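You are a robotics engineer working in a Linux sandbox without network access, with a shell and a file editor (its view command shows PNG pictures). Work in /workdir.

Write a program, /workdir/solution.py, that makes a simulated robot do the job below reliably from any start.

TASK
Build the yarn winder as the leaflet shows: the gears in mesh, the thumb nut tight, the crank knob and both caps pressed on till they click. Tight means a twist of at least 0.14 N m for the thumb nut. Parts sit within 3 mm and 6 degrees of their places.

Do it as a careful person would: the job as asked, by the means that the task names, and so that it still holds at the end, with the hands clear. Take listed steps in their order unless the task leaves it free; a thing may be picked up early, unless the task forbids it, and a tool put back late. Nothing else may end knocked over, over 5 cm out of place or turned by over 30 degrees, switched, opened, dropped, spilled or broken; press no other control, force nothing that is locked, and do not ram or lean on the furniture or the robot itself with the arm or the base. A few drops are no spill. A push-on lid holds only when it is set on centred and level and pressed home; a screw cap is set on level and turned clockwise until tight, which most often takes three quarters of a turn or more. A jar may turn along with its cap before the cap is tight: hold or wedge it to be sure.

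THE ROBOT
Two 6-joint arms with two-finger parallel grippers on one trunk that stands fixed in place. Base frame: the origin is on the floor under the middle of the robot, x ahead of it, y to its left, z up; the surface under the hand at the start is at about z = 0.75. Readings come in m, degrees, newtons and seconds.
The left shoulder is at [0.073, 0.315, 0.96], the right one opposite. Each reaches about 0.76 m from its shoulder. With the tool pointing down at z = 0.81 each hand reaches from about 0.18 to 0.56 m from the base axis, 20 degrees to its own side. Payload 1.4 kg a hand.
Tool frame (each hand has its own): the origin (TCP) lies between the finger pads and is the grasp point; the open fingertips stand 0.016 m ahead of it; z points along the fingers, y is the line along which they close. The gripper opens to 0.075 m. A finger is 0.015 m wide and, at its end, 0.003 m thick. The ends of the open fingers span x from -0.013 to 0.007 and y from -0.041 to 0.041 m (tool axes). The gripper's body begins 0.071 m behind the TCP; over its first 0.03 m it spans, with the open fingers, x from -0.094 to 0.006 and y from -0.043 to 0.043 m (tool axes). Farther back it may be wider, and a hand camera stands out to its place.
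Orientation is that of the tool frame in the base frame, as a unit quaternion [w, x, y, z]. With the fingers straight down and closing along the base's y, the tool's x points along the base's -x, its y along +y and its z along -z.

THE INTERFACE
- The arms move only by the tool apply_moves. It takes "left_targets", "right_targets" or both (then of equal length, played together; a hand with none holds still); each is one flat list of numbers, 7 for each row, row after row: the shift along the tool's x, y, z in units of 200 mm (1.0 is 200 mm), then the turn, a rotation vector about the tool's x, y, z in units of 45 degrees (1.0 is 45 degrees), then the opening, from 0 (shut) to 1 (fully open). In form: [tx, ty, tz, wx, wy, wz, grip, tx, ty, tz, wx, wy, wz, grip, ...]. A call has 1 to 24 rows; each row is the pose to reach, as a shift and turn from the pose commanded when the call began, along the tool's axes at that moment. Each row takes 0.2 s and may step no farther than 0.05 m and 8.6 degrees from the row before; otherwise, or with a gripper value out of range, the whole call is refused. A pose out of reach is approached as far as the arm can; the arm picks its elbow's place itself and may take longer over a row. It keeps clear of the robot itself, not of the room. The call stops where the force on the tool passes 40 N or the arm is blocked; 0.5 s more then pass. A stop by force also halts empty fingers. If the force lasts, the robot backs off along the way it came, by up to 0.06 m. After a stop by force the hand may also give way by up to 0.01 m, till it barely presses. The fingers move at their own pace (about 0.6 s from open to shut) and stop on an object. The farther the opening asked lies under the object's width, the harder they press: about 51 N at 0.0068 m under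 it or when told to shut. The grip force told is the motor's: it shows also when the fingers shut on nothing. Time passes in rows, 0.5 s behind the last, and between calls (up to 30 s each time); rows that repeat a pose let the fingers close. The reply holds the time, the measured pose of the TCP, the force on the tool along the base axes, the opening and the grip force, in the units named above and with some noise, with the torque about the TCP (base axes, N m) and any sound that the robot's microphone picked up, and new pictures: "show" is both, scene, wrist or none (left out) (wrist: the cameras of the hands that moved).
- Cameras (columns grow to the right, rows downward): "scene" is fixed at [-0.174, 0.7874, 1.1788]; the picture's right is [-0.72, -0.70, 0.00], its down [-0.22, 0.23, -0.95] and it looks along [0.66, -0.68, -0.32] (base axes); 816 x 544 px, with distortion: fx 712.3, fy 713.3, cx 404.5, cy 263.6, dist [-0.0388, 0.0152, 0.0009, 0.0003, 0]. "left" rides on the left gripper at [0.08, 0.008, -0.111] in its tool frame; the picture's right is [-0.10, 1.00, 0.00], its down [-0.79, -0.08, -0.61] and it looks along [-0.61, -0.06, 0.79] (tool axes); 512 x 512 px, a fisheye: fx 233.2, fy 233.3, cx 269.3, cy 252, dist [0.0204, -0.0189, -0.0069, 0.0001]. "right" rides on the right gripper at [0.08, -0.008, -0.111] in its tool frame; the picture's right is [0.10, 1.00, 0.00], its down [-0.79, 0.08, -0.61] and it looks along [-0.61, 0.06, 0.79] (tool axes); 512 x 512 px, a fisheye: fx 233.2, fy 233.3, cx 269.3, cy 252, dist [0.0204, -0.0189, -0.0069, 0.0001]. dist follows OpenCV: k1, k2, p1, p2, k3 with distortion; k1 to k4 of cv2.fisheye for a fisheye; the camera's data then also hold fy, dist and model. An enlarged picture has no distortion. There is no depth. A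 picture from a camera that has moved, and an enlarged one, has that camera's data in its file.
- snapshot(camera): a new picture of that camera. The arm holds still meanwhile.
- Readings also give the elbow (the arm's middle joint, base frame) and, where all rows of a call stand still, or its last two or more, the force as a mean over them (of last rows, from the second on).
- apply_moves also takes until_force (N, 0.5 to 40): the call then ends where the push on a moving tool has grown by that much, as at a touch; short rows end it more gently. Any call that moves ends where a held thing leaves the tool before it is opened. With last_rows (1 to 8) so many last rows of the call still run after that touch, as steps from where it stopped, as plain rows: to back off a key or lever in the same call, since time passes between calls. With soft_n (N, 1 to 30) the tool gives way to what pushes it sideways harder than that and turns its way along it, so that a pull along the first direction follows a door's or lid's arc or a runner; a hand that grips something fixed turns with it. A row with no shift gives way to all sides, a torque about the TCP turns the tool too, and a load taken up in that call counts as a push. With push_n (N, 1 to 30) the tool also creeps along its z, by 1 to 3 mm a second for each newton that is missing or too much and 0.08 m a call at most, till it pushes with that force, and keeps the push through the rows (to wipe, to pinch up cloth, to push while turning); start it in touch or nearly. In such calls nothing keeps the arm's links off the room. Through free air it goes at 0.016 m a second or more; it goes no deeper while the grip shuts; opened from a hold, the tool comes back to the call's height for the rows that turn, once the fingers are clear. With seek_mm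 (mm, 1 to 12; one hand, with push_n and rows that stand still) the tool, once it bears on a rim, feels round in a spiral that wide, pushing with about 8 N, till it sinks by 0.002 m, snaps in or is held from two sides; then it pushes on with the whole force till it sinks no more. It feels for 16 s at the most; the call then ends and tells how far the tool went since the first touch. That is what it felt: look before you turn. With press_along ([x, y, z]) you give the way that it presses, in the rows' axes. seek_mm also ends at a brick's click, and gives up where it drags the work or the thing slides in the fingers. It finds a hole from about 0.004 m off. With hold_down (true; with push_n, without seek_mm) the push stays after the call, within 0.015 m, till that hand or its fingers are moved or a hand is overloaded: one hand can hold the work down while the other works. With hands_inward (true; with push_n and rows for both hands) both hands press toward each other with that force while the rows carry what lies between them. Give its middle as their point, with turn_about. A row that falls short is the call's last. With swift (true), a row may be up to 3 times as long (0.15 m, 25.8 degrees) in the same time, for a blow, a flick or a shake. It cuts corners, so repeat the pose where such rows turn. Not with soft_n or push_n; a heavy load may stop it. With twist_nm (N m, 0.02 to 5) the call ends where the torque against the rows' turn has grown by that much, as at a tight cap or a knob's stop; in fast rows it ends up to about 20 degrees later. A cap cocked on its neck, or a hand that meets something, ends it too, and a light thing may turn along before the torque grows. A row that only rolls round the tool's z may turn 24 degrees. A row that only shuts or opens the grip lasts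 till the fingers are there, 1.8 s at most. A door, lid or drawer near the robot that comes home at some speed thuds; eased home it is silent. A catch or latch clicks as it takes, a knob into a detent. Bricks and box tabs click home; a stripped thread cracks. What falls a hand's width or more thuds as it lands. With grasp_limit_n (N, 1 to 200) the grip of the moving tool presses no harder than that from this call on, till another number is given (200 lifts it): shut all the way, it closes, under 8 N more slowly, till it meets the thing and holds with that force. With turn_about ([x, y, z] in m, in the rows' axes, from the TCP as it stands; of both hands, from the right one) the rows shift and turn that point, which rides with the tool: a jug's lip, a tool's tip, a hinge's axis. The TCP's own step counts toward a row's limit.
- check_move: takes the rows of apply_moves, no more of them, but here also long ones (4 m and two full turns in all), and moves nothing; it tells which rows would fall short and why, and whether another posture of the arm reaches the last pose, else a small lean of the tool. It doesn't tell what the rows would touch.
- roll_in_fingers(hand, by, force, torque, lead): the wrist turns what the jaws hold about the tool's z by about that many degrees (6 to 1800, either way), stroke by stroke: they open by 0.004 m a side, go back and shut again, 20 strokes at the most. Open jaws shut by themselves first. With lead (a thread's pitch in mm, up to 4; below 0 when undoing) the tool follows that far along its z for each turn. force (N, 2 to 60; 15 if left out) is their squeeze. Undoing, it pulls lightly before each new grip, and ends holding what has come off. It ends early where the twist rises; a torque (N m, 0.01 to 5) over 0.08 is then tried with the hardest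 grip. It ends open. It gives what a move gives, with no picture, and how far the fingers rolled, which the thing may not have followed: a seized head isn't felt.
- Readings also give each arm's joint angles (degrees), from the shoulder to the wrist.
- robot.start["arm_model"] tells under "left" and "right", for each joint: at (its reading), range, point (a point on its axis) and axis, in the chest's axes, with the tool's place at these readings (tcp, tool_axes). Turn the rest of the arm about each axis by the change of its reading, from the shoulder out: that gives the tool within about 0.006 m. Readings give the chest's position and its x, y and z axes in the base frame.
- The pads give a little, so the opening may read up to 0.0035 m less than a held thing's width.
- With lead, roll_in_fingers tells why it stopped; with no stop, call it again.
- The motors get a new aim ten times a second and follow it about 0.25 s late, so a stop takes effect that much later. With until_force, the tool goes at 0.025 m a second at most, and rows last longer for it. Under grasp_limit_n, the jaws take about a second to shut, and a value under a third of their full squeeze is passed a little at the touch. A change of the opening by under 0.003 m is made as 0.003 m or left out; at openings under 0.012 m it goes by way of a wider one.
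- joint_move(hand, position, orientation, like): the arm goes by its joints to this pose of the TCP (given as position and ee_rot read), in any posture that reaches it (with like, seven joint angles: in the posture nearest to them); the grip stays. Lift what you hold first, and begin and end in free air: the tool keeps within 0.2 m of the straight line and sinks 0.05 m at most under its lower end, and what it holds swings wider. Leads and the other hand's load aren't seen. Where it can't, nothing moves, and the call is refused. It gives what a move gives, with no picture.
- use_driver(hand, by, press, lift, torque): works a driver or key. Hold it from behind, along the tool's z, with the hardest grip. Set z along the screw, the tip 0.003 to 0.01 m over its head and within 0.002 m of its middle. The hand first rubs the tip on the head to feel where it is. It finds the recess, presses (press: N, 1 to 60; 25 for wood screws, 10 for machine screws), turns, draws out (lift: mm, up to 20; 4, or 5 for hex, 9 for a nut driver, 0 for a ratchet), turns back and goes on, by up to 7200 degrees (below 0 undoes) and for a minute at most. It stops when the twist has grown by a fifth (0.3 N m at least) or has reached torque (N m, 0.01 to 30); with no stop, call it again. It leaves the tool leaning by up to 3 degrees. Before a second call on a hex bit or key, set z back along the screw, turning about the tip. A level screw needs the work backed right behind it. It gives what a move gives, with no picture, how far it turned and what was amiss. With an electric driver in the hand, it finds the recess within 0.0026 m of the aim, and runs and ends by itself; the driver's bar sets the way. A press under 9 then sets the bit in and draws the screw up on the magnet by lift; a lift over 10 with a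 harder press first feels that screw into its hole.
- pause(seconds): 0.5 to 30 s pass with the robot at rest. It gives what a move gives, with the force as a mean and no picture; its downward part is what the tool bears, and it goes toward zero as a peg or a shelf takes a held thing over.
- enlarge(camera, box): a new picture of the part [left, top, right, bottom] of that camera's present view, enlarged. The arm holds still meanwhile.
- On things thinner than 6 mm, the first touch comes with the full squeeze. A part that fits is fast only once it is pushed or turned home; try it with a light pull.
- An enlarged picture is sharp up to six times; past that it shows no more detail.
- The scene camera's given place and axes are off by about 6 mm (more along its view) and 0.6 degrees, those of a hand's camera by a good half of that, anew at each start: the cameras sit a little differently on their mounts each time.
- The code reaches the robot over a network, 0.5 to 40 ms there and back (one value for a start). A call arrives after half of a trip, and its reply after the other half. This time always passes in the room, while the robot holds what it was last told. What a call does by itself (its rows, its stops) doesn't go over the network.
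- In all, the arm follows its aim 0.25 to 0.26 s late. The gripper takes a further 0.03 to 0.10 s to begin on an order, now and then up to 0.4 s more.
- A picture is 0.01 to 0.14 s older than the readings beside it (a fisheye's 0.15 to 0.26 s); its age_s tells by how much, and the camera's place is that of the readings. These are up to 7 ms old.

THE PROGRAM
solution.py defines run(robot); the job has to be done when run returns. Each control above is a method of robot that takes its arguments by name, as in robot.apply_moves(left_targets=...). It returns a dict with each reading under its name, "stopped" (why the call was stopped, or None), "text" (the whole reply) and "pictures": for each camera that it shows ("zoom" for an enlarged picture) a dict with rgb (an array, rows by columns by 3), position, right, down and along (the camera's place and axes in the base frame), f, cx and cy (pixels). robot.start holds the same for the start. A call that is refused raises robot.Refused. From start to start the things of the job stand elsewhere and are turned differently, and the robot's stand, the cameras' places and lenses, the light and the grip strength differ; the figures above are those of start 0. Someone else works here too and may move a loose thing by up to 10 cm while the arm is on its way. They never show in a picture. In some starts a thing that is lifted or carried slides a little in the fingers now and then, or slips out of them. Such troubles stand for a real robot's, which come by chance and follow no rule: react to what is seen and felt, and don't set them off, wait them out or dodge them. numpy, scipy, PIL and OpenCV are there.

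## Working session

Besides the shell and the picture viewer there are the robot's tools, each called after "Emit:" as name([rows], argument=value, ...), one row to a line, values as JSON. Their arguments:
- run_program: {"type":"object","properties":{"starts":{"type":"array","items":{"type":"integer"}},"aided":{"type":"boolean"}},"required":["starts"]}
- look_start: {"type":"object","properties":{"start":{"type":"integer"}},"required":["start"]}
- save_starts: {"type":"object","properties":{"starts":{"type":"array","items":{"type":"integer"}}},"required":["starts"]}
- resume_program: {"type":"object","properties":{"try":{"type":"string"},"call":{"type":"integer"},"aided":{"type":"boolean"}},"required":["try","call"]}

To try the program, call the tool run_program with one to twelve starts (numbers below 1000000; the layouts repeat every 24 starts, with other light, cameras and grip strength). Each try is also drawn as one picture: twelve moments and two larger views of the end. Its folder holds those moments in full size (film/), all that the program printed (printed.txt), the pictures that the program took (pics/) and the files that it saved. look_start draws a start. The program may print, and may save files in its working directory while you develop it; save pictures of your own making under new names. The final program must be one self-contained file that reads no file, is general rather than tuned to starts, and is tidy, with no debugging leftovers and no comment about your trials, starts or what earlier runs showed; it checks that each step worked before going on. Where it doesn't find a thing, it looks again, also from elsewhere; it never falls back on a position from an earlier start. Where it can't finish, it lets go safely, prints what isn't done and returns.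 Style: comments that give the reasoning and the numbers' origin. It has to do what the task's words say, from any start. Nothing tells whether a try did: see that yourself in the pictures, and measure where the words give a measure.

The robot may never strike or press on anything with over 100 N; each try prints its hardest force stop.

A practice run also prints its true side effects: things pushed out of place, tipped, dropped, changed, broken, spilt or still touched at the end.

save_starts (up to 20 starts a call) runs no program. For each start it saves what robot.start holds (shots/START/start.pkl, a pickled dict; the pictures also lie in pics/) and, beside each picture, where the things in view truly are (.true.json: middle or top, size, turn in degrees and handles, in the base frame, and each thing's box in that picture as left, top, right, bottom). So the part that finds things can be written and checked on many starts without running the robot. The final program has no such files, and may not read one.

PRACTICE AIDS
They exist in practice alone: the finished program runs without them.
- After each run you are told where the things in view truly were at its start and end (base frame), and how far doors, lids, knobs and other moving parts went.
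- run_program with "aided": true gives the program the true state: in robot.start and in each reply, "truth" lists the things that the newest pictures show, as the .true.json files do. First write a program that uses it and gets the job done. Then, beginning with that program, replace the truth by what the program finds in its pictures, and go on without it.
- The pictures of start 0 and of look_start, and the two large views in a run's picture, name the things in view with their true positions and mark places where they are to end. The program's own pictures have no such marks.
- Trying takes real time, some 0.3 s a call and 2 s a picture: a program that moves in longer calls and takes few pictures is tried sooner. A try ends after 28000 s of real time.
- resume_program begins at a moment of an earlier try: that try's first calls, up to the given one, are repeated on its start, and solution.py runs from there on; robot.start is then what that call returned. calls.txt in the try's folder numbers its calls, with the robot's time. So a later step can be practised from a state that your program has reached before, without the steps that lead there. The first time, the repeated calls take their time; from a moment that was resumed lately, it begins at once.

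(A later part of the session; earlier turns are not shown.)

```bash
cd /workdir && cat src/c2_view.py src/d_models.py
```

```text
# ---------------------------------------------------------------- pictures

class View:
    """A picture with its lens. told is the camera's pose as reported, pose the calibrated one."""

    def __init__(self, picture):
        self.rgb = picture['rgb']
        self.size = np.array(self.rgb.shape[1::-1])
        self.f = np.array([picture['f'], picture.get('fy', picture['f'])])
        self.centre = np.array([picture['cx'], picture['cy']]) - .5  # pixel middles are whole numbers
        self.fisheye = picture['dist'] if picture.get('model') == 'fisheye' else None
        axes = np.array([picture['right'], picture['down'], picture['along']]).T
        self.told = self.pose = rigid(pose(axes, picture['position']))
        self.own = []  # (shape, pose in the camera) of what rides with the camera
        self.prepare()

    def prepare(self):
        r, g, b = np.moveaxis(cv2.GaussianBlur(self.rgb.astype(np.float32), (0, 0), .7), 2, 0)
        self.colour = np.dstack([(r + g + b) / 3, 2 * (r - g), 2 * (b - g)])
        self.fields = {}

    def bent(self, angle):
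        k, a2 = self.fisheye, angle ** 2
        return 1 + a2 * (k[0] + a2 * (k[1] + a2 * (k[2] + a2 * k[3])))

    def pixel(self, X):
        """Pixels of points given in the camera's frame."""
        if self.fisheye is None:
            return X[..., :2] / np.maximum(X[..., 2:], 1e-4) * self.f + self.centre
        angle = np.minimum(np.arctan2(norm(X[..., :2]), X[..., 2]), 1.25)
        return unit(X[..., :2]) * (angle * self.bent(angle))[..., None] * self.f + self.centre

    def inside(self, u, margin=2):
        ok = ((u > margin) & (u < self.size - 1 - margin)).all(-1)
        # The fisheye's picture is a disc; it darkens from about 245 pixels out.
        return ok if self.fisheye is None else ok & (norm(u - self.centre) < 245 - margin)

    def sample(self, image, u):
        grid = u.reshape(len(u), -1, 2).astype(np.float32)
        values = cv2.remap(image, grid, None, cv2.INTER_LINEAR, borderMode=cv2.BORDER_REPLICATE)
        return values.reshape(u.shape[:-1] + image.shape[2:])

    def hidden(self, X, others, grow=.6 * MM):
        """Which points (camera frame) lie behind the own hand or other things (shape, true pose)."""
        hidden = np.zeros(len(X), bool)
        rays, to_camera = unit(X), inv(self.pose)
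        for shape, T in self.own + [(shape, to_camera @ T) for shape, T in others]:
            middle = apply(T, shape.middle)
            near = ~hidden & (norm(np.cross(rays, middle)) < shape.radius + grow)
            if near.any():
                back = inv(T)
                hidden[near] = shape.crossed(apply(back, X[near]), back[:3, 3], grow)[0]
        return hidden

    def profiles(self, image, u, normal, steps):
        """The image along each normal, averaged over three pixels sideways."""
        line = u[:, None] + steps[:, None] * normal[:, None]
        side = (normal[:, ::-1] * [1, -1])[:, None]
        return sum(self.sample(image, line + k * side) for k in (-1, 0, 1)) / 3

    def find_edges(self, u, normal, reach, grey=1.):
        """Offset (pixels) and contrast of the likeliest colour edge along each normal."""
        step = max(.5, reach / 12)
        steps = np.arange(-round(reach / step) - 2, round(reach / step) + 3) * step
        colour = self.profiles(self.colour, u, normal, steps)
        colour *= np.float32([grey, 1, 1]) / (colour[..., 0].mean(1) + 12)[:, None, None]
        slope = norm(colour[:, 2:] - colour[:, :-2])
        before, here, after = slope[:, :-2], slope[:, 1:-1], slope[:, 2:]
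        score = ((here >= after) & (here > before)) * np.sqrt(here) * np.exp(-.8 * (steps[2:-2] / reach) ** 2)
        best = np.arange(len(u)), score.argmax(1)
        a, b, c = before[best], here[best], after[best]
        offset = steps[2:-2][best[1]] + step * np.clip(.5 * (a - c) / np.minimum(a - 2 * b + c, -1e-9), -1, 1)
        return offset, b * (score[best] > 0)

    def find_outline(self, u, normal, reach, field):
        """The same for an outline: where the thing's own colour (field) falls off going outward.
        Shading and shadows make stronger edges nearby that would mislead a plain search."""
        step = max(.5, reach / 12)
        steps = np.arange(-round(reach / step) - 2, round(reach / step) + 3) * step
        like = self.profiles(field, u, normal, steps)
        fall = (like[:, :-4] - like[:, 4:]).clip(0)
        best = np.arange(len(u)), (fall * np.exp(-.5 * (steps[2:-2] / reach) ** 2)).argmax(1)
        offset = steps[2:-2][best[1]]
        finer, contrast = self.find_edges(u + offset[:, None] * normal, normal, max(1., step), grey=.3)
        return offset + finer * (contrast > 0), fall[best]


class Edges:
    """The edges of a model that show in a picture: their pixels u and outward normals."""

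    def __init__(self, view, shape, T, others=()):
        local = inv(view.pose) @ T
        index, outline = shape.seen(inv(local)[:3, 3])
        X = apply(local, shape.points[index])
        u = view.pixel(X)
        lens = np.stack([view.pixel(X + 1e-5 * axis) - u for axis in np.eye(3)], -1) / 1e-5
        along = turned_by(lens, shape.along[index] @ local[:3, :3].T)
        keep = view.inside(u) & (X[:, 2] > .01) & (norm(along) > .2 * view.f[0] / norm(X))
        keep[keep] = ~view.hidden(X[keep], others)
        self.index, self.outline, X, self.u, lens, along = (a[keep] for a in (index, outline, X, u, lens, along))
        self.view, self.shape, self.own = view, shape, self.outline & (shape.tag[self.index] == 0)
        self.normal = unit(along)[:, ::-1] * [1, -1]
        outward = turned_by(lens, (shape.n1 + shape.n2)[self.index] @ local[:3, :3].T)
        self.normal[(self.normal * outward).sum(1) < 0] *= -1
        # Pixels along the normal for a small twist of the camera, and for one of the thing.
        push = np.einsum('ni,nij->nj', self.normal, lens)
        self.by_camera = -np.c_[push, np.cross(X, push)]
        push = push @ local[:3, :3]
        self.by_thing = np.c_[push, np.cross(shape.points[self.index], push)]
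        self.scale = norm(push)  # pixels per metre

    def rate(self, poses, colour, gap, most):
        """How well these edges suit the picture at each of many poses, and how many were tried. The
        picture is probed gap metres to both sides: the colours should differ, the inner be the thing's."""
        view = self.view
        pick = np.flatnonzero(self.outline | (np.arange(len(self.u)) % 2 == 0))
        pick = pick[np.linspace(0, len(pick) - 1, min(most, len(pick))).astype(int)]
        u = view.pixel(apply((inv(view.pose) @ poses).astype(np.float32), np.float32(self.shape.points[self.index[pick]])))
        step = self.normal[pick] * np.maximum(1, gap * self.scale[pick, None])
        (inner, like), (outer, unlike) = ((view.sample(view.colour, v), view.sample(likeness(view, colour), v)) for v in (u - step, u + step))
        contrast = ramp(norm(inner - outer) / (inner[..., 0] + outer[..., 0] + 24), .01, .07)
        return (np.where(self.own[pick], like - unlike + .3 * like, 0) + .6 * contrast).sum(1), len(pick)


class Match(Edges):
    """A model's edges, each matched with an edge of the picture within reach (m)."""

    def __init__(self, view, shape, T, reach, others=(), field=None):
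        super().__init__(view, shape, T, others)
        self.offset = self.contrast = self.weight = self.expected = np.zeros(len(self.u))
        self.spread = 1.
        if len(self.u):
            self.search(view, reach, field)

    def search(self, view, reach, field):
        pixels, own = float(np.clip(reach * np.median(self.scale), 2, 60)), self.own
        self.offset, self.contrast = view.find_edges(self.u, self.normal, pixels)
        if field is not None and own.any():
            offset, fall = view.find_outline(self.u[own], self.normal[own], pixels, field)
            # Against a ground of the same colour only the plain edge is left.
            plain = (fall < .12) & (reach < 2.6 * MM)
            self.offset[own] = np.where(plain, self.offset[own], offset)
            self.contrast[own] = np.where(plain, self.contrast[own], fall * .3)
        # Inner edges only count once the outline has brought the model close.
        usable = self.outline.copy() if reach > 2.6 * MM else ~self.crowded()
        self.expected = usable * np.where(self.outline, 1, .5)
        self.spread = max(.3, pixels / 5)
        self.weight = (self.expected * (self.contrast > .015) * np.minimum(self.contrast / .1, 1)
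                       / (1 + (self.offset / self.spread) ** 2) ** 2)

    def crowded(self):
        """Edges with a parallel one under 3.5 pixels away: in the picture the two blur into one."""
        u, normal = self.u.astype(np.float32), self.normal.astype(np.float32)
        side = normal[:, ::-1] * np.float32([1, -1])
        across = abs(normal @ u.T - (normal * u).sum(1)[:, None])
        along = abs(side @ u.T - (side * u).sum(1)[:, None])
        near = along < (3 + .6 * self.shape.step * MM * self.scale)[:, None]
        return (near & (across > .7) & (across < 3.5) & (across > along / 2) & (abs(normal @ normal.T) > .8)).any(1)

    def equations(self, J):
        """Normal equations of the robust least squares step. Neighbouring samples share their
        errors, so one sample counts as if it were good to four times the search's spread."""
        weight = self.weight / (4 * self.spread) ** 2
        return J.T @ (J * weight[:, None]), J.T @ (weight * self.offset)


class Model:
    """Shapes that move as one. Each member is (shape, its pose in the model, colour, what hides it
    within the model)."""

    def __init__(self, shape, colour, blinds=(), members=()):
        self.members, self.middle = [(shape, pose(), colour, blinds), *members], shape.middle

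    def shown(self, T, views, others):
        """Each member in each view: view, shape, its pose in the model, colour, what may hide it."""
        return [(view, shape, local, colour, [*others, *((bulk, T @ S) for bulk, S in blinds)])
                for view in views for shape, local, colour, blinds in self.members]

    def narrow_down(self, T, views, spread, others=(), frame=None):
        """Try many poses around T, then ever closer around the best of them. spread tells how far T
        may be off: three shifts and three turns, in the given frame or about the model's middle.
        Returns the best pose and its rating, about 1.5 if it suits well."""
        frame = T @ pose(p=self.middle) if frame is None else frame
        edges = [(Edges(view, shape, T @ local, blinds), local, colour)
                 for view, shape, local, colour, blinds in self.shown(T, views, others)]
        edges = [entry for entry in edges if len(entry[0].u) > 8]
        if not edges:
            return T, 0.
        random, best = np.random.default_rng(0), np.zeros((12, 6))
        for scale in (1.1, .5, .25, .12):
            draws = np.r_[best, np.repeat(best, 40, 0) + scale * random.standard_normal((480, 6))]
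            poses = frame @ twist(draws * spread) @ inv(frame) @ T
            gap = np.clip(.6 * scale * max(spread[:3]), .3 * MM, 4 * MM)
            totals, tried = zip(*(found.rate(poses @ local, colour, gap, max(50, 200 // len(edges)))
                                  for found, local, colour in edges))
            rating = sum(totals) / (sum(tried) + 10)
            order = np.argsort(.008 * (draws ** 2).sum(1) - rating)[:12]
            best = draws[order]
        return rigid(poses[order[0]]), rating[order[0]]

    def refine(self, T, views, spread, others=(), frame=None, prior=None):
        """Pull a pose that is nearly right onto the edges in the views, by least squares."""
        prior = T if prior is None else prior
        frame = prior @ pose(p=self.middle) if frame is None else frame
        link, stiffness = inv(prior) @ frame, spread ** -2
        for reach in np.array([1.5, 1.5, 1, 1, .7]) * MM:
            H, b = np.diag(stiffness), -stiffness * untwist(inv(frame) @ T @ link)
            for view, shape, local, colour, blinds in self.shown(T, views, others):
                match = Match(view, shape, T @ local, reach, blinds, likeness(view, colour))
                dH, db = match.equations(match.by_thing @ adjoint(inv(local) @ link))
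                H, b = H + dH, b + db
            T = rigid(T @ link @ twist(np.linalg.solve(H, b)) @ inv(link))
        return T

    def agreement(self, T, views, others=()):
        """The share of the visible edges that lie on an edge in the pictures."""
        found, expected = 0, 3
        for view, shape, local, _, blinds in self.shown(T, views, others):
            match = Match(view, shape, T @ local, 1 * MM, blinds)
            close = np.exp(-.5 * (match.offset / np.maximum(.7, .25 * MM * match.scale)) ** 2)
            found += (match.expected * close * ramp(match.contrast, .012, .04)).sum()
            expected += match.expected.sum()
        return found / expected

    def fit(self, T, views, spread, others=(), frame=None):
        """The pose near T that suits the views best, and its agreement with them."""
        close = self.narrow_down(T, views, spread, others, frame)[0]
        T = self.refine(close, views, spread, others, frame, T)
        return T, self.agreement(T, views, others)


def within(shift, turn):
    """A spread from millimetres and degrees, each one number or three."""
    return np.r_[np.ones(3) * shift * MM, np.ones(3) * turn * DEG]
# ---------------------------------------------------------------- the hand, the base and the parts
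# Sizes were measured by fitting these models to enlarged pictures from several sides.

GRIP_MAX = 75 * MM
FINGER = np.array([  # sections in the tool's frame: z, front x, back x, inner y, outer y
    (-58, -95, 7.5, 3, 25), (-48, -94.6, 7.5, 3, 23.3), (-42, -63.9, 7.5, 2.6, 20.1),
    (-30, -45.6, 7.5, 2.2, 15), (-15, -30.2, 7.6, 1, 8.5), (-4, -19.9, 7.4, .2, 6.2),
    (6, -11.4, 7.5, 0, 4.45), (15, -3.9, 7.4, .15, 2.85), (16.1, -3.4, 4.9, .65, 2.6)])
PALM = Shape().box(104, 100, -83, -57, (-43, 0)).lathe([(30, -200), (30, -83)], 16, (-40, 0)).done()
PAD = np.array([1.5, 0, 11]) * MM  # the middle of a fingertip's pad


def fingers(opening, step=None):
    shape = Shape(step)
    for side in (1, -1):
        shape.loft([rectangle(back - front, outer - inner, z, ((back + front) / 2, side * (outer + inner + opening / MM) / 2))
                    for z, front, back, inner, outer in FINGER], creases=False)
    return shape.done()


def beads(a, b, r):
    """A row of balls (x, y, z, radius) from a to b."""
    count = int(norm(np.subtract(b, a)) / max(4, r)) + 2
    return np.c_[np.linspace(a, b, count), np.full(count, r)] * MM


def finger_balls():
    rows = []
    for z in (14.8, 11, 7, 3, -2, -8, -15, -23, -32, -42, -50):
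        front, back, inner, outer = (np.interp(z, FINGER[:, 0], column) for column in FINGER.T[1:])
        r = (outer - inner) / 2
        rows.append(beads((front + r - 1, inner + r, z), (back - r, inner + r, z), r))
    return np.vstack(rows)


FINGER_BALLS = finger_balls()
BODY_BALLS = np.vstack(  # rails, motor, camera stalk and camera, each with 3 mm to spare
    [beads((x, -41, z), (x, 41, z), 12) for x in (-86, -65, -43, -21, 0) for z in (-66, -76)]
    + [beads((-42, 0, -100), (-42, 0, -170), 34), beads((0, 0, -112), (65, 0, -112), 10),
       beads((78, -8, -111), (78, 8, -111), 21)])


DECK = 20                                                   # top of the base over the table
THREADED, SHORT, SPINDLE = (-88.1, 0), (-17.3, 0), (23.3, 0)  # the axles, from the base's middle
INNER_SLOT, CORNER_SLOT = (92.3, 0), (127.3, 25.1)
WASHER = DECK + 3.5                                         # the gears run on washers


def base_shape(fine):
    # The wood's edges are rounded, which makes the outline look a little thinner than the board.
    shape = Shape(3.1 if fine else None).box(290, 109.7, .9, DECK - .9, corner=16 * fine, creases=False)
    for at, steps in ((THREADED, [(5, 26), (4, 36.3)]), (SHORT, [(4, 30.1)]), (SPINDLE, [(3, 133.4)])):
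        low = DECK
        for r, top in [(9, 3.5)] + steps:
            shape.lathe([(r, low), (r, DECK + top)], 24 if fine else 8, at, tag=1)
            low = DECK + top
    if fine:
        shape.step = 1.5
        for at in (INNER_SLOT, CORNER_SLOT):
            shape.hole(rectangle(7, 12.5, DECK, at), tag=1)
    return shape.done()


BASE, BASE_BULK = base_shape(True), base_shape(False)
BOARD = Shape(6).box(199.6, 249.4, 1.5, 6.5, creases=False).done()
BOARD_BULK = Shape().box(200, 250, 0, 8).done()


def gear(count, root, step):
    """A toothed disc. The teeth's ends are roof-shaped, so that they slide past one another."""
    shape = Shape(step).lathe([(root, 0), (root, 10)], 2 * count, creases=count > 12)
    tooth = np.array([(-.3, -1.85), (2.2, -1.85), (5.1, -.6), (5.1, .6), (2.2, 1.85), (-.3, 1.85)])
    for turn in about(EZ, np.arange(count) * 2 * np.pi / count):
        shape.loft([np.c_[tooth * [1, width] + [root, 0], [z] * 6] @ turn.T
                    for z, width in ((0, .4), (1.5, 1), (8.5, 1), (10, .4))], creases=False)
    return shape


def bored(shape, r, *ends, n=24):
    for z in ends:
        shape.hole(circle(r, z, n), EZ if z else -EZ)
    return shape


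def stack(*steps):
    """A coarse model from (radius, top) of cylinders that stand on one another."""
    shape, low = Shape(), 0
    for r, top in steps:
        shape.lathe([(r, low), (r, top)], 16)
        low = top
    return shape


def guide(top, step=None):
    """A post on a tenon, with a wire ring on top."""
    shape = Shape(step).box(6, 12, 0, 14, tag=2).box(11.8, 15.9, 14, top, corner=1.2 if step else 0, creases=False)
    if not step:
        return shape.box(3, 19, top, top + 19)
    wire = [(circle(1.5, 0, 8) + [0, 8.1, 0]) @ about(EX, a).T + [0, 0, top + 8.8] for a in np.linspace(-60, 240, 11) * DEG]
    for pair in zip(wire, wire[1:]):
        shape.loft(pair, tag=1, creases=False)
    return shape


LEANS = np.arange(-140, 141, 10) * DEG


class Part:
    """A loose part. Its frame stands at the middle of its foot, z up as in the finished winder.

    shape is the fine model for the pictures, bulk the coarse one for keeping clear. grips lists
    (height, width, first heading in degrees) where the fingers may take it; the other headings
    follow in steps of step degrees. period is the turn after which it looks the same, 0 if round."""

    def __init__(self, name, colour, shape, bulk, grips, step=15, period=0, pitch=0):
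        self.name, self.colour, self.shape, self.bulk = name, colour, shape.done(), bulk.done()
        self.model = Model(self.shape, colour)
        self.period, self.pitch, self.height = period * DEG, pitch * DEG, self.shape.high[2]
        self.repeat = self.pitch if period == 360 else self.period
        self.widths = np.array(grips)[:, 1] * MM
        # Poses of the tool in the part's frame, by grip, lean and heading.
        headings = np.arange(0, 360, step)
        self.holds = np.array([pose(tool_axes((first + headings) * DEG, LEANS[:, None]), height * MM * EZ) @ pose(p=-PAD)
                               for height, _, first in grips])
        self.kinds = max(1, period // step)  # how many headings really differ
        points = self.shape.points[::len(self.shape.points) // 150]
        self.balls = np.c_[points, np.full(len(points), 2 * MM)]


PIN = (33, 0)
PIN_SHAPE = Shape(1).lathe([(3, 10), (3, 23), (2.2, 24)], 16, PIN, tag=1).done()
HUB = stack((13, 22)).done()
LARGE = Part('large gear', 'red',
             bored(gear(36, 42, 2.5).lathe([(13, 10), (13, 22)], 32), 5.2, 0, 22).lathe([(3, 10), (3, 23), (2.2, 24)], 16, PIN, tag=1),
             stack((47.5, 10), (13, 22)).lathe([(3, 10), (3, 24)], 8, PIN), [(17.5, 26, 0), (19.5, 26, 0)], 15, 360, 10)
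MEDIUM = Part('medium gear', 'yellow', bored(gear(20, 22, 2.5).lathe([(11, 10), (11, 18)], 32), 4.2, 0, 18),
              stack((27.5, 10), (11, 18)), [(16.7, 22, 0), (18.5, 22, 0)], 18, 18, 18)
SMALL = Part('small gear', 'blue',
             bored(gear(12, 12, 1.5).lathe([(11.5, 10), (11.5, 32)], 32).lathe([(9.25, 32), (9.25, 40.4), (7.9, 42)], 6), 3.7, 42, n=6),
             stack((17.3, 10), (11.5, 32), (9.3, 42)), [(22, 23, 0), (28, 23, 0)], 15, 60, 30)
NUT = Part('thumb nut', 'black', bored(Shape(1.5).lathe([(9, 0), (9, 3)], 32).lathe([(14, 3), (14, 14)], 12), 4.3, 0, 14),
           stack((9, 3), (14, 14)), [(8.5, 27, 15), (10.5, 27, 15)], 30, 30, 30)
AXLE_CAP = Part('axle cap', 'black', bored(Shape(1).lathe([(9.05, 0), (9.05, 11.5), (5.6, 13)], 48), 4.3, 0),
                stack((9, 13)), [(7, 18, 0), (9, 18, 0)])
KNOB = Part('crank knob', 'beech', bored(Shape(1).lathe([(8, 0), (8, 14), (9.3, 22), (10.05, 29), (9.95, 37), (6, 43)], 48), 3.3, 0),
            stack((8, 14), (10, 43)), [(31, 20, 0)])
PLATE = Part('yarn plate', 'white', bored(Shape(2).lathe([(43, 0), (45.05, 2), (45.05, 4)], 96).lathe([(13.9, 4), (13.9, 16)], 6), 9.6, 0, 16, n=6),
             stack((45, 4), (13.9, 16)), [(11.5, 24, 0), (13.5, 24, 0)], 60, 60, 30)
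CONE = Part('winding cone', 'teal', bored(bored(Shape(2).lathe([(21, 0), (15, 85)], 64), 3.3, 85), 15.5, 0, n=48),
            Shape().lathe([(21, 0), (15, 85)], 16), [(55, 35, 0), (70, 33, 0)])
CONE_CAP = Part('cone cap', 'white', bored(Shape(1).lathe([(14.05, 0), (14.05, 11.3), (9.3, 13)], 48), 3.3, 0),
                stack((14, 13)), [(7, 28, 0), (9, 28, 0)])
TALL, LOW = (Part(name, 'beech', guide(top, 1.5), guide(top),
                  [(z, width, heading) for z in heights for width, heading in ((16, 0), (12, 90))], 180, 180)
             for name, top, heights in (('tall yarn guide', 84.7, (50, 72)), ('short yarn guide', 44.7, (28, 36))))
PARTS = [LARGE, MEDIUM, SMALL, NUT, AXLE_CAP, KNOB, PLATE, CONE, CONE_CAP, TALL, LOW]

HOLDER = Shape(2).box(89.6, 29.4, 7, 23.3, corner=2, creases=False).done()
HOLDER_BULK = Shape().box(90, 30, 0, 24).done()
PLATFORM = Shape().box(400, 900, 0, 905, (-25, 0)).done()  # the robot's own, from the floor

# The leaflet is an A3 sheet that faces the robot and leans back; its frame lies under the sheet's middle.
SHEET_AT = pose(about(EY, 27 * DEG), (0, 0, .132))
SHEET = Shape(8).box(2, 420, -148.5, 148.5, creases=False).done()
LEAFLET = Shape().loft([rectangle(150, 430, 0), rectangle(20, 430, 270, (73, 0))]).box(180, 430, 0, 8, (-8, 0)).done()
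```

```bash
cd /workdir && cat src/f1_survey.py src/f2_find.py src/g_arm.py src/h_plan.py
```

```text
# ---------------------------------------------------------------- colours

def ramp(value, low, high):
    return np.clip((value - low) / (high - low), 0, 1).astype(np.float32)


def table_colour(view):
    """Median red, green and blue of the bare table in a fisheye picture."""
    X = apply(inv(view.pose), grid((.25, .6), (-.6, .6), .01, TABLE).reshape(-1, 3))
    u = view.pixel(X)
    keep = view.inside(u, 30)
    keep[keep] = ~view.hidden(X[keep], ())
    rgb = view.sample(view.rgb, u[keep]).astype(float)
    pale = (rgb[:, 2] > .72 * rgb[:, 0]) & (rgb.mean(1) > .6 * np.percentile(rgb.mean(1), 90))
    return np.median(rgb[pale], 0)


def likeness(view, colour):
    """How well each pixel suits a material, from 0 to 1. Tints are taken against the table's
    grey, which removes the cast of the lamp and of the camera."""
    if colour not in view.fields:
        rgb = cv2.GaussianBlur(view.rgb.astype(np.float32), (0, 0), .7) * np.float32(view.white.mean() / view.white)
        grey = rgb.mean(2)
        red, blue = (2 * (rgb[..., k] - rgb[..., 1]) / (grey + 4) for k in (0, 2))
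        view.fields[colour] = np.ascontiguousarray(MATERIALS[colour](red, blue, grey / np.percentile(grey[grey > 15], 75)))
    return view.fields[colour]


MATERIALS = {
    'wood': lambda r, b, g: ramp(r - b, .15, .6),
    'beech': lambda r, b, g: ramp(r, .38, .55) * ramp(-b, .2, .4) * ramp(r, 1.3, 1.),
    'board': lambda r, b, g: ramp(r - b, .35, .6) * ramp(r, .56, .42),
    'red': lambda r, b, g: ramp(r, 1.1, 1.9),
    'yellow': lambda r, b, g: ramp(-b, .85, 1.35) * ramp(r, 1.4, .9),
    'blue': lambda r, b, g: ramp(b, .25, .9),
    'teal': lambda r, b, g: ramp(-r, .2, .8) * ramp(b, .7, .3),
    'black': lambda r, b, g: ramp(np.hypot(r, b), .5, .25) * ramp(g, .68, .42),
    'white': lambda r, b, g: ramp(np.hypot(r, b), .42, .22) * ramp(g, .4, .6),
}


# ---------------------------------------------------------------- base, boards and calibration

def grid(xs, ys, step, z):
    x, y = np.meshgrid(np.arange(*xs, step), np.arange(*ys, step), indexing='ij')
    return np.dstack([x, y, np.full_like(x, z)])


def overlay(views, points, image_of, others=()):
    """What the views show at each point of a grid, and how much each view counts there."""
    values, weights = [], []
    for view in views:
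        X = apply(inv(view.pose), points.reshape(-1, 3))
        u = view.pixel(X)
        clear = view.inside(u, 12)
        clear[clear] = ~view.hidden(X[clear], others, 3 * MM)
        values.append(view.sample(image_of(view), u.reshape(points.shape[:2] + (2,))))
        weights.append((clear * (.25 / norm(X)) ** 2).reshape(points.shape[:2]))
    return np.array(values), np.array(weights)


def find_slab(views, colour, size, height, yaws, side=0):
    """The best place for a rectangle of that colour in a plan of the table made from the views."""
    step = 4 * MM
    points = grid((.14, .8), (-.66, .66), step, TABLE + height)
    like, weight = overlay(views, points, lambda view: likeness(view, colour))
    plan = (((like - .4) * weight).sum(0) / (weight.sum(0) + .2)).astype(np.float32)
    offsets = grid((-44 * step, 44.5 * step), (-44 * step, 44.5 * step), step, 0)
    best = (-np.inf, None)
    for yaw in yaws:
        beyond = (abs(offsets @ about(EZ, yaw))[..., :2] - np.array(size) / 2).max(-1)
        score = cv2.filter2D(plan, -1, ramp(beyond, step, -step), borderType=cv2.BORDER_CONSTANT)
        score[side * points[..., 1] < 0] = -np.inf
        place = np.unravel_index(score.argmax(), score.shape)
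        if score[place] > best[0]:
            best = score[place], spin(yaw, points[place] - height * EZ)
    return best[1], best[0] * step ** 2 / np.prod(size)


class Fixture:
    """Something wooden that lies flat on the table."""

    def __init__(self, shape, bulk, T):
        self.shape, self.bulk, self.pose = shape, bulk, T


def adjust(shots, fixtures, reaches):
    """Fit the arms' calibrations and the fixtures' places together to the edges in the pictures.

    shots holds (calibration, views taken from one pose). What the arm model cannot explain, about
    0.4 mm and 0.1 degrees, is left free for each pose."""
    arms = list({id(cal): cal for cal, _ in shots}.values())
    n = len(Calibration.SPREAD)
    first_fixture, first_shot = n * len(arms), n * len(arms) + 3 * len(fixtures)
    spread = np.r_[np.tile(Calibration.SPREAD, len(arms)), np.tile([.05, .05, .3], len(fixtures)),
                   np.tile([.4 * MM] * 3 + [.1 * DEG] * 3, len(shots))]
    rest = np.zeros((len(shots), 6))
    for reach in reaches:
        H = np.diag(spread ** -2)
        b = -np.r_[np.ravel([cal.x for cal in arms]), np.zeros(3 * len(fixtures)), rest.ravel()] / spread ** 2
        found = expected = 0
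        for k, (cal, views) in enumerate(shots):
            poses = cal.camera(views[0].told, cal.x + np.r_[np.zeros((1, n)), np.eye(n) * 1e-5])
            by_arm = untwist(inv(poses[0]) @ poses[1:]).T / 1e-5
            for view, (f, fixture) in itertools.product(views, enumerate(fixtures)):
                view.pose = poses[0] @ twist(rest[k])
                others = [(other.shape, other.pose) for other in fixtures[:f]]
                match = Match(view, fixture.shape, fixture.pose, reach, others, likeness(view, 'wood'))
                columns = np.r_[n * arms.index(cal) + np.arange(n), first_fixture + 3 * f + np.arange(3),
                                first_shot + 6 * k + np.arange(6)]
                dH, db = match.equations(np.c_[match.by_camera @ by_arm, match.by_thing[:, [0, 1, 5]], match.by_camera])
                H[np.ix_(columns, columns)] += dH
                b[columns] += db
                found += (match.expected * (abs(match.offset) < 1) * (match.contrast > .03)).sum()
                expected += match.expected.sum()
        step = np.linalg.solve(H, b)
        for cal, change in zip(arms, step[:first_fixture].reshape(-1, n)):
            cal.x = cal.x + change
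        for fixture, (x, y, yaw) in zip(fixtures, step[first_fixture:first_shot].reshape(-1, 3)):
            fixture.pose = fixture.pose @ spin(yaw, (x, y, 0))
        rest += step[first_shot:].reshape(-1, 6)
    for (cal, views), left in zip(shots, rest):
        for view in views:
            view.pose = cal.camera(view.told) @ twist(left)
    return found / max(expected, 1)


def calibrate(arms, views):
    """Calibrate both arms on the base and the two boards, and return these three."""
    yaws, found, shots = np.arange(0, 180, 3) * DEG, [], []
    for arm, own in zip(arms, views):
        base = Fixture(BASE, BASE_BULK, find_slab(own, 'beech', (.29, .11), DECK * MM, yaws)[0])
        board = Fixture(BOARD, BOARD_BULK, find_slab(own, 'board', (.2, .25), 8 * MM, yaws, arm.side)[0])
        shots.append([(arm.cal, [view]) for view in own])
        adjust(shots[-1], [base, board], np.array([25, 18, 12, 8, 5, 3]) * MM)

        def fittings_seen(T):  # the outline fits either way round, the axles and slots do not
            matches = [Match(view, BASE, T, 2 * MM) for view in own]
            return sum(m.contrast.clip(0, .15) @ ((BASE.tag[m.index] > 0) & (abs(m.offset) < 1.5)) for m in matches)
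        base.pose = max((base.pose, base.pose @ spin(np.pi)), key=fittings_seen)
        found += [base, board]
    # So far each arm has a frame of its own: move the second one's onto the first one's.
    move, cal = found[0].pose @ inv(found[2].pose), arms[1].cal
    foot = pose(p=cal.chain.foot)
    cal.x[12:18] = untwist(inv(foot) @ move @ foot @ twist(cal.x[12:18]))
    found[3].pose = move @ found[3].pose
    del found[2]
    return found, adjust(shots[0] + shots[1], found, np.array([5, 3, 2, 2, 1.5, 1.5, 1, 1]) * MM)
# ---------------------------------------------------------------- finding the leaflet and the parts

def find_leaflet(views):
    """The leaflet stands where its print looks the same from all sides."""
    step = 6 * MM
    sheet = grid((-.12, .06), (-.55, .55), step, 0)[..., [2, 1, 0]]

    def sameness(T):
        grey, weight = overlay(views, apply(T @ SHEET_AT, sheet), lambda view: view.colour[..., 0])
        detail = np.array([np.tanh(8 * (1 - g / (cv2.blur(g, (7, 7)) + 1))) for g in grey]) * (weight > 0)
        pairs = (detail.sum(0) ** 2 - (detail ** 2).sum(0)) / ((weight > 0).sum(0) + 2) ** 2
        along = np.convolve(pairs.sum(0), np.hanning(100) ** .3, 'same')
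        return along.max(), T @ pose(p=sheet[0, along.argmax()] * EY)

    T = max((sameness(pose(p=(x, 0, TABLE))) for x in np.arange(.52, .86, .008)), key=lambda found: found[0])[1]
    T = Model(SHEET, 'white').fit(T @ SHEET_AT, views, within((4, 20, .5), (.1, .3, 2)), frame=T)[0] @ inv(SHEET_AT)
    return spin(yaw_of(T), (*T[:2, 3], TABLE))
# ---------------------------------------------------------------- moving an arm

# Each joint is a spring between its aim and its reading, with dry friction. Both were measured
# by comparing aims, readings and the reported forces.
STIFFNESS = np.array([80, 80, 80, 10, 10, 10])            # N m per radian
FRICTION = np.array([.15, .35, .2, .35, .25, .2]) * DEG  # how far each joint trails its aim
SWING = np.array([.45, 0, 0, 0, -.4, .3]) * DEG  # takes up the play of the joints that a vertical move leaves idle


def clearances(balls, obstacles):
    """For each set of balls: the least gap to the table and to each obstacle, up to 30 mm."""
    centres, radii = balls[..., :3].astype(np.float32), balls[..., 3].astype(np.float32)
    low, high = (centres - radii[..., None]).min((0, 1)), (centres + radii[..., None]).max((0, 1))
    gaps = [(centres[..., 2] - radii).min(1) - TABLE]
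    for shape, T in obstacles:
        corners = apply(T, shape.hull)
        if np.maximum(low - corners.max(0), corners.min(0) - high).max() < .03:
            X = apply(inv(T).astype(np.float32), centres)
            near = (abs(X - shape.middle) - (shape.high - shape.middle)).max(-1) - radii < .03
            gap = np.full(radii.shape, .03)
            gap[near] = shape.distance(X[near]) - radii[near]
            gaps.append(gap.min(1))
    return np.minimum(gaps, .03).T


def placed_balls(T, balls):
    X = apply(T, balls[:, :3])
    return np.concatenate([X, np.broadcast_to(balls[:, 3:], X.shape[:-1] + (1,))], -1)


def paced(aims, start, step=.035):
    """Evenly spaced poses along the aims, at most step metres and 6.5 degrees apart."""
    aims = np.concatenate([[start], aims])
    moves = untwist(inv(aims[:-1]) @ aims[1:])
    lengths = np.maximum(norm(moves[:, :3]) / step, norm(moves[:, 3:]) / (6.5 * DEG)) + 1e-6
    ends = np.cumsum(lengths)
    marks = np.linspace(0, ends[-1], int(ends[-1]) + 2)[1:]
    return [blend(aims[k], aims[k + 1], 1 - (ends[k] - mark) / lengths[k]) for mark, k in zip(marks, np.searchsorted(ends, marks))]


class Arm:
    """One arm. read and aim are poses as the motors count them; all others are true poses."""

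    def __init__(self, robot, name):
        self.robot, self.name, self.side = robot, name, 1 if name == 'left' else -1
        self.note(robot.start)
        self.aim, self.grip = self.read, 1.
        told = View(robot.start['pictures'][name]).told
        self.cal = Calibration(Chain(robot.start, name), inv(self.read) @ told)
        self.white = np.ones(3)
        self.part = self.hold = None  # what it holds, and that part's pose in the tool's frame

    def note(self, reply):
        w, x, y, z = reply[self.name + '_ee_rot']
        self.read = pose(Rotation.from_quat([x, y, z, w]).as_matrix(), reply[self.name + '_position'])
        self.opening = reply[self.name + '_opening']
        self.force = np.array(reply[self.name + '_wrist_force'])
        self.reply = reply

    @property
    def angles(self):
        return self.cal.chain.solve(self.read)

    @property
    def tool(self):
        return self.cal.tool(self.angles)

    def motors(self, T):
        return self.cal.chain.tool(self.cal.solve(T)[0])

    def balls(self, angles, opening):
        """Balls that fill the hand and the forearm at each set of joint angles."""
        jaws = [FINGER_BALLS * [1, side, 1, 1] + [0, side * opening / 2, 0, 0] for side in (1, -1)]
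        places, axes = self.cal.joints(angles)
        wrist = places[:, 4:5] + axes[:, 4:5] * np.array([0, .03, .055])[:, None]
        forearm = places[:, 3:4] + (places[:, 2:3] - places[:, 3:4]) * np.linspace(0, 1, 7)[:, None]
        links = np.concatenate([wrist, forearm], 1)
        return np.concatenate([placed_balls(self.cal.tool(angles), np.vstack(jaws + [BODY_BALLS])),
                               np.dstack([links, np.full(links.shape[:2], .045)])], 1)

    def play(self, aims, **options):
        """Send the aims as rows; returns why the robot stopped short, or None."""
        for first in range(0, len(aims), 24):
            chunk = np.array(aims[first:first + 24])
            rows = np.c_[untwist(inv(self.aim) @ chunk) / np.repeat([.2, 45 * DEG], 3), np.full(len(chunk), self.grip)]
            self.note(self.robot.apply_moves(**{self.name + '_targets': rows.ravel().tolist()}, **options))
            if self.reply['stopped']:
                self.aim = self.read
                return self.reply['stopped']
            self.aim = chunk[-1]
        return None

    def follow(self, aims, step=.02, rest=1, **options):
        """Go through the aims in rows of at most step metres and 7 degrees, then rest a few rows."""
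        return self.play(paced(aims, self.aim, step) + [aims[-1]] * rest, **options)

    def glide(self, T, **options):
        """A short straight move. Friction stops each joint a little early, so the aim goes that much further."""
        goal = self.cal.solve(T)[0]
        lead = FRICTION * np.clip((goal - self.angles) / (.08 * DEG), -1, 1)
        return self.follow([self.cal.chain.tool(goal + lead)], **options)

    def descend(self, T, height, point=None, force=0., step=.012):
        """Come straight down on T from that height. Each joint arrives from the same side every
        time, so friction and play leave the same error every time, and a second try can allow for it."""
        top, over, end = self.cal.solve(shifted(T, np.outer([height, height - 3 * MM, 0], EZ)))[0]
        lead = FRICTION * np.where(SWING, np.sign(SWING), np.sign(end - over))
        aims = self.cal.chain.tool(np.array([top - lead - SWING, over + lead, end + lead]))
        rows = paced(aims[:1], self.aim, step) + [aims[0]] + paced(aims[1:], aims[0], .004) + [aims[2]]
        if force:
            rows += paced([self.cal.chain.tool(end + lead + self.load(end, point, force))], aims[2], .003)
        self.play(rows + rows[-1:])

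    def arrive(self, T, within, height=12 * MM):
        goal = T
        for _ in range(4):
            self.descend(goal, height)
            off = (self.tool - T)[:3, 3]
            if norm(off) < within:
                break
            goal = shifted(goal, -.8 * off.clip(-3 * MM, 3 * MM))
        return norm(off)

    def load(self, angles, point, force, torque=0.):
        """How far the aim has to lead each joint for the tool to press straight down through
        point with that force, and to twist anticlockwise with that torque."""
        places, axes = self.cal.joints(angles)
        return (torque * axes - force * np.cross(axes, point - places))[:, 2] / STIFFNESS

    def press(self, T, point, force, torque=0., step=.008):
        angles = self.cal.solve(T)[0]
        self.follow([self.cal.chain.tool(angles + self.load(angles, point, force, torque))], step, rest=2)

    def set_grip(self, opening, **options):
        self.grip = float(np.clip(opening / GRIP_MAX, 0, 1))
        self.play([self.aim] * 4, **options)

    def view(self, picture):
        view = View(picture)
        view.pose, view.white = self.cal.camera(view.told), self.white
        view.own = [(shape, inv(self.cal.eye)) for shape in (PALM, fingers(self.opening))]
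        return view

    def snapshot(self):
        self.wide = self.view(self.robot.snapshot(camera=self.name)['pictures'][self.name])
        return self.wide

    def enlarge(self, points):
        """An enlarged picture that takes in the points, if they are in the camera's field."""
        u = self.wide.pixel(apply(inv(self.tool @ self.cal.eye), points))
        middle, half = (u.min(0) + u.max(0)) / 2, np.clip(np.ptp(u, axis=0).max() / 2 + 6, 43, 130)
        box = np.clip(middle, half, 511 - half) + half * np.array([[-1], [1]])
        return self.view(self.robot.enlarge(camera=self.name, box=[int(v) for v in box.ravel()])['pictures']['zoom'])

    def measure_eye(self):
        """Find where the camera sits relative to the fingers, from a picture of them."""
        view = self.enlarge(apply(self.tool, np.array([(0, -40, 16), (0, 40, 16), (0, 0, -40)]) * MM))
        view.own = []
        guess = self.cal.mount @ twist(self.cal.x[18:])
        T, _ = Model(fingers(self.opening, 2), 'black').fit(view.pose @ inv(guess), [view], within(2, .25), frame=view.pose)
        self.cal.eye = inv(T) @ view.pose

    def travel(self, goal, obstacles):
        """Go up, across and down to a pose in free air. The way is kept as low as the obstacles
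        allow, so that a part which slips out does not fall far."""
        def vertical(T, top):
            rises = np.linspace(0, top - T[2, 3], int((top - T[2, 3]) / .015) + 2)
            angles = self.cal.solve(shifted(T, np.outer(rises, EZ)))[0]
            return self.cal.chain.within_limits(angles)

        ways = []
        for extra in np.arange(0, .25, .02):
            top = max(self.tool[2, 3], goal[2, 3]) + extra
            up, down = vertical(self.tool, top), vertical(goal, top)[::-1]
            count = int(abs(up[-1] - down[0]) @ [.6, .6, .5, .3, .25, .13] / .015) + 2
            way = np.r_[up, np.linspace(up[-1], down[0], count), down]
            balls = self.balls(way, max(self.opening, self.grip * GRIP_MAX))
            if self.part:
                balls = np.concatenate([balls, placed_balls(self.cal.tool(way) @ self.hold, self.part.balls)], 1)
            gaps = clearances(balls, obstacles).min(1)
            if gaps.min() > min(gaps[0] - 2 * MM, gaps[-1] - 2 * MM, 6 * MM):
                ways.append((((1 - gaps / .025).clip(0) ** 2).sum() + 25 * extra, extra, way))
                if ways[-1][0] < 25 * (extra + .02):
                    break
        if not ways:
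            raise Trouble('no clear way for the %s arm' % self.name)
        if self.play(paced(self.cal.chain.tool(min(ways, key=lambda way: way[:2])[2]), self.aim) + [self.motors(goal)] * 2):
            raise Trouble('the %s arm met something on its way' % self.name)
# ---------------------------------------------------------------- choosing how to hold a part

JAW_ROOM = 10 * MM  # how much wider than a part the fingers open around it


def pose_costs(arm, tools, opening, obstacles, rise):
    """How awkward each pose of the tool is; infinite if it is out of reach or touches something.
    The pose that lies higher by rise has to be in reach as well."""
    costs = np.full(len(tools), np.inf)
    index = np.flatnonzero((tools[:, 2, 2] < .3) & (abs(tools[:, 2, 1]) < .45) & (arm.cal.chain.slack(arm.cal.chain.solve(tools)) > -12 * DEG))
    if len(index):
        angles, slack = arm.cal.solve(tools[index])
        slack = np.minimum(slack, arm.cal.solve(shifted(tools[index], rise * EZ))[1])
        index, angles, slack = (a[slack > 1 * DEG] for a in (index, angles, slack))
    if len(index):
        gaps = clearances(arm.balls(angles, opening), obstacles)
        cost = (2 * (1 - slack / (14 * DEG)).clip(0) ** 2 + 2 * ((1 - gaps / (8 * MM)).clip(0) ** 2).sum(1)
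                + 1 + tools[index, 2, 2] + 2 * abs(tools[index, 2, 1]) + .1 * (angles[:, 4:] ** 2).sum(1))
        costs[index] = np.where(gaps.min(1) > .7 * MM, cost, np.inf)
    return costs


def hold_costs(arm, part, T, obstacles, rise):
    """The same for every hold on a part at T, indexed by grip, lean, repeat and kind of heading."""
    costs = [pose_costs(arm, (T @ holds).reshape(-1, 4, 4), width + JAW_ROOM, obstacles + [(part.bulk, T)], rise)
             for holds, width in zip(part.holds, part.widths)]
    return np.reshape(costs, part.holds.shape[:2] + (-1, part.kinds))
```

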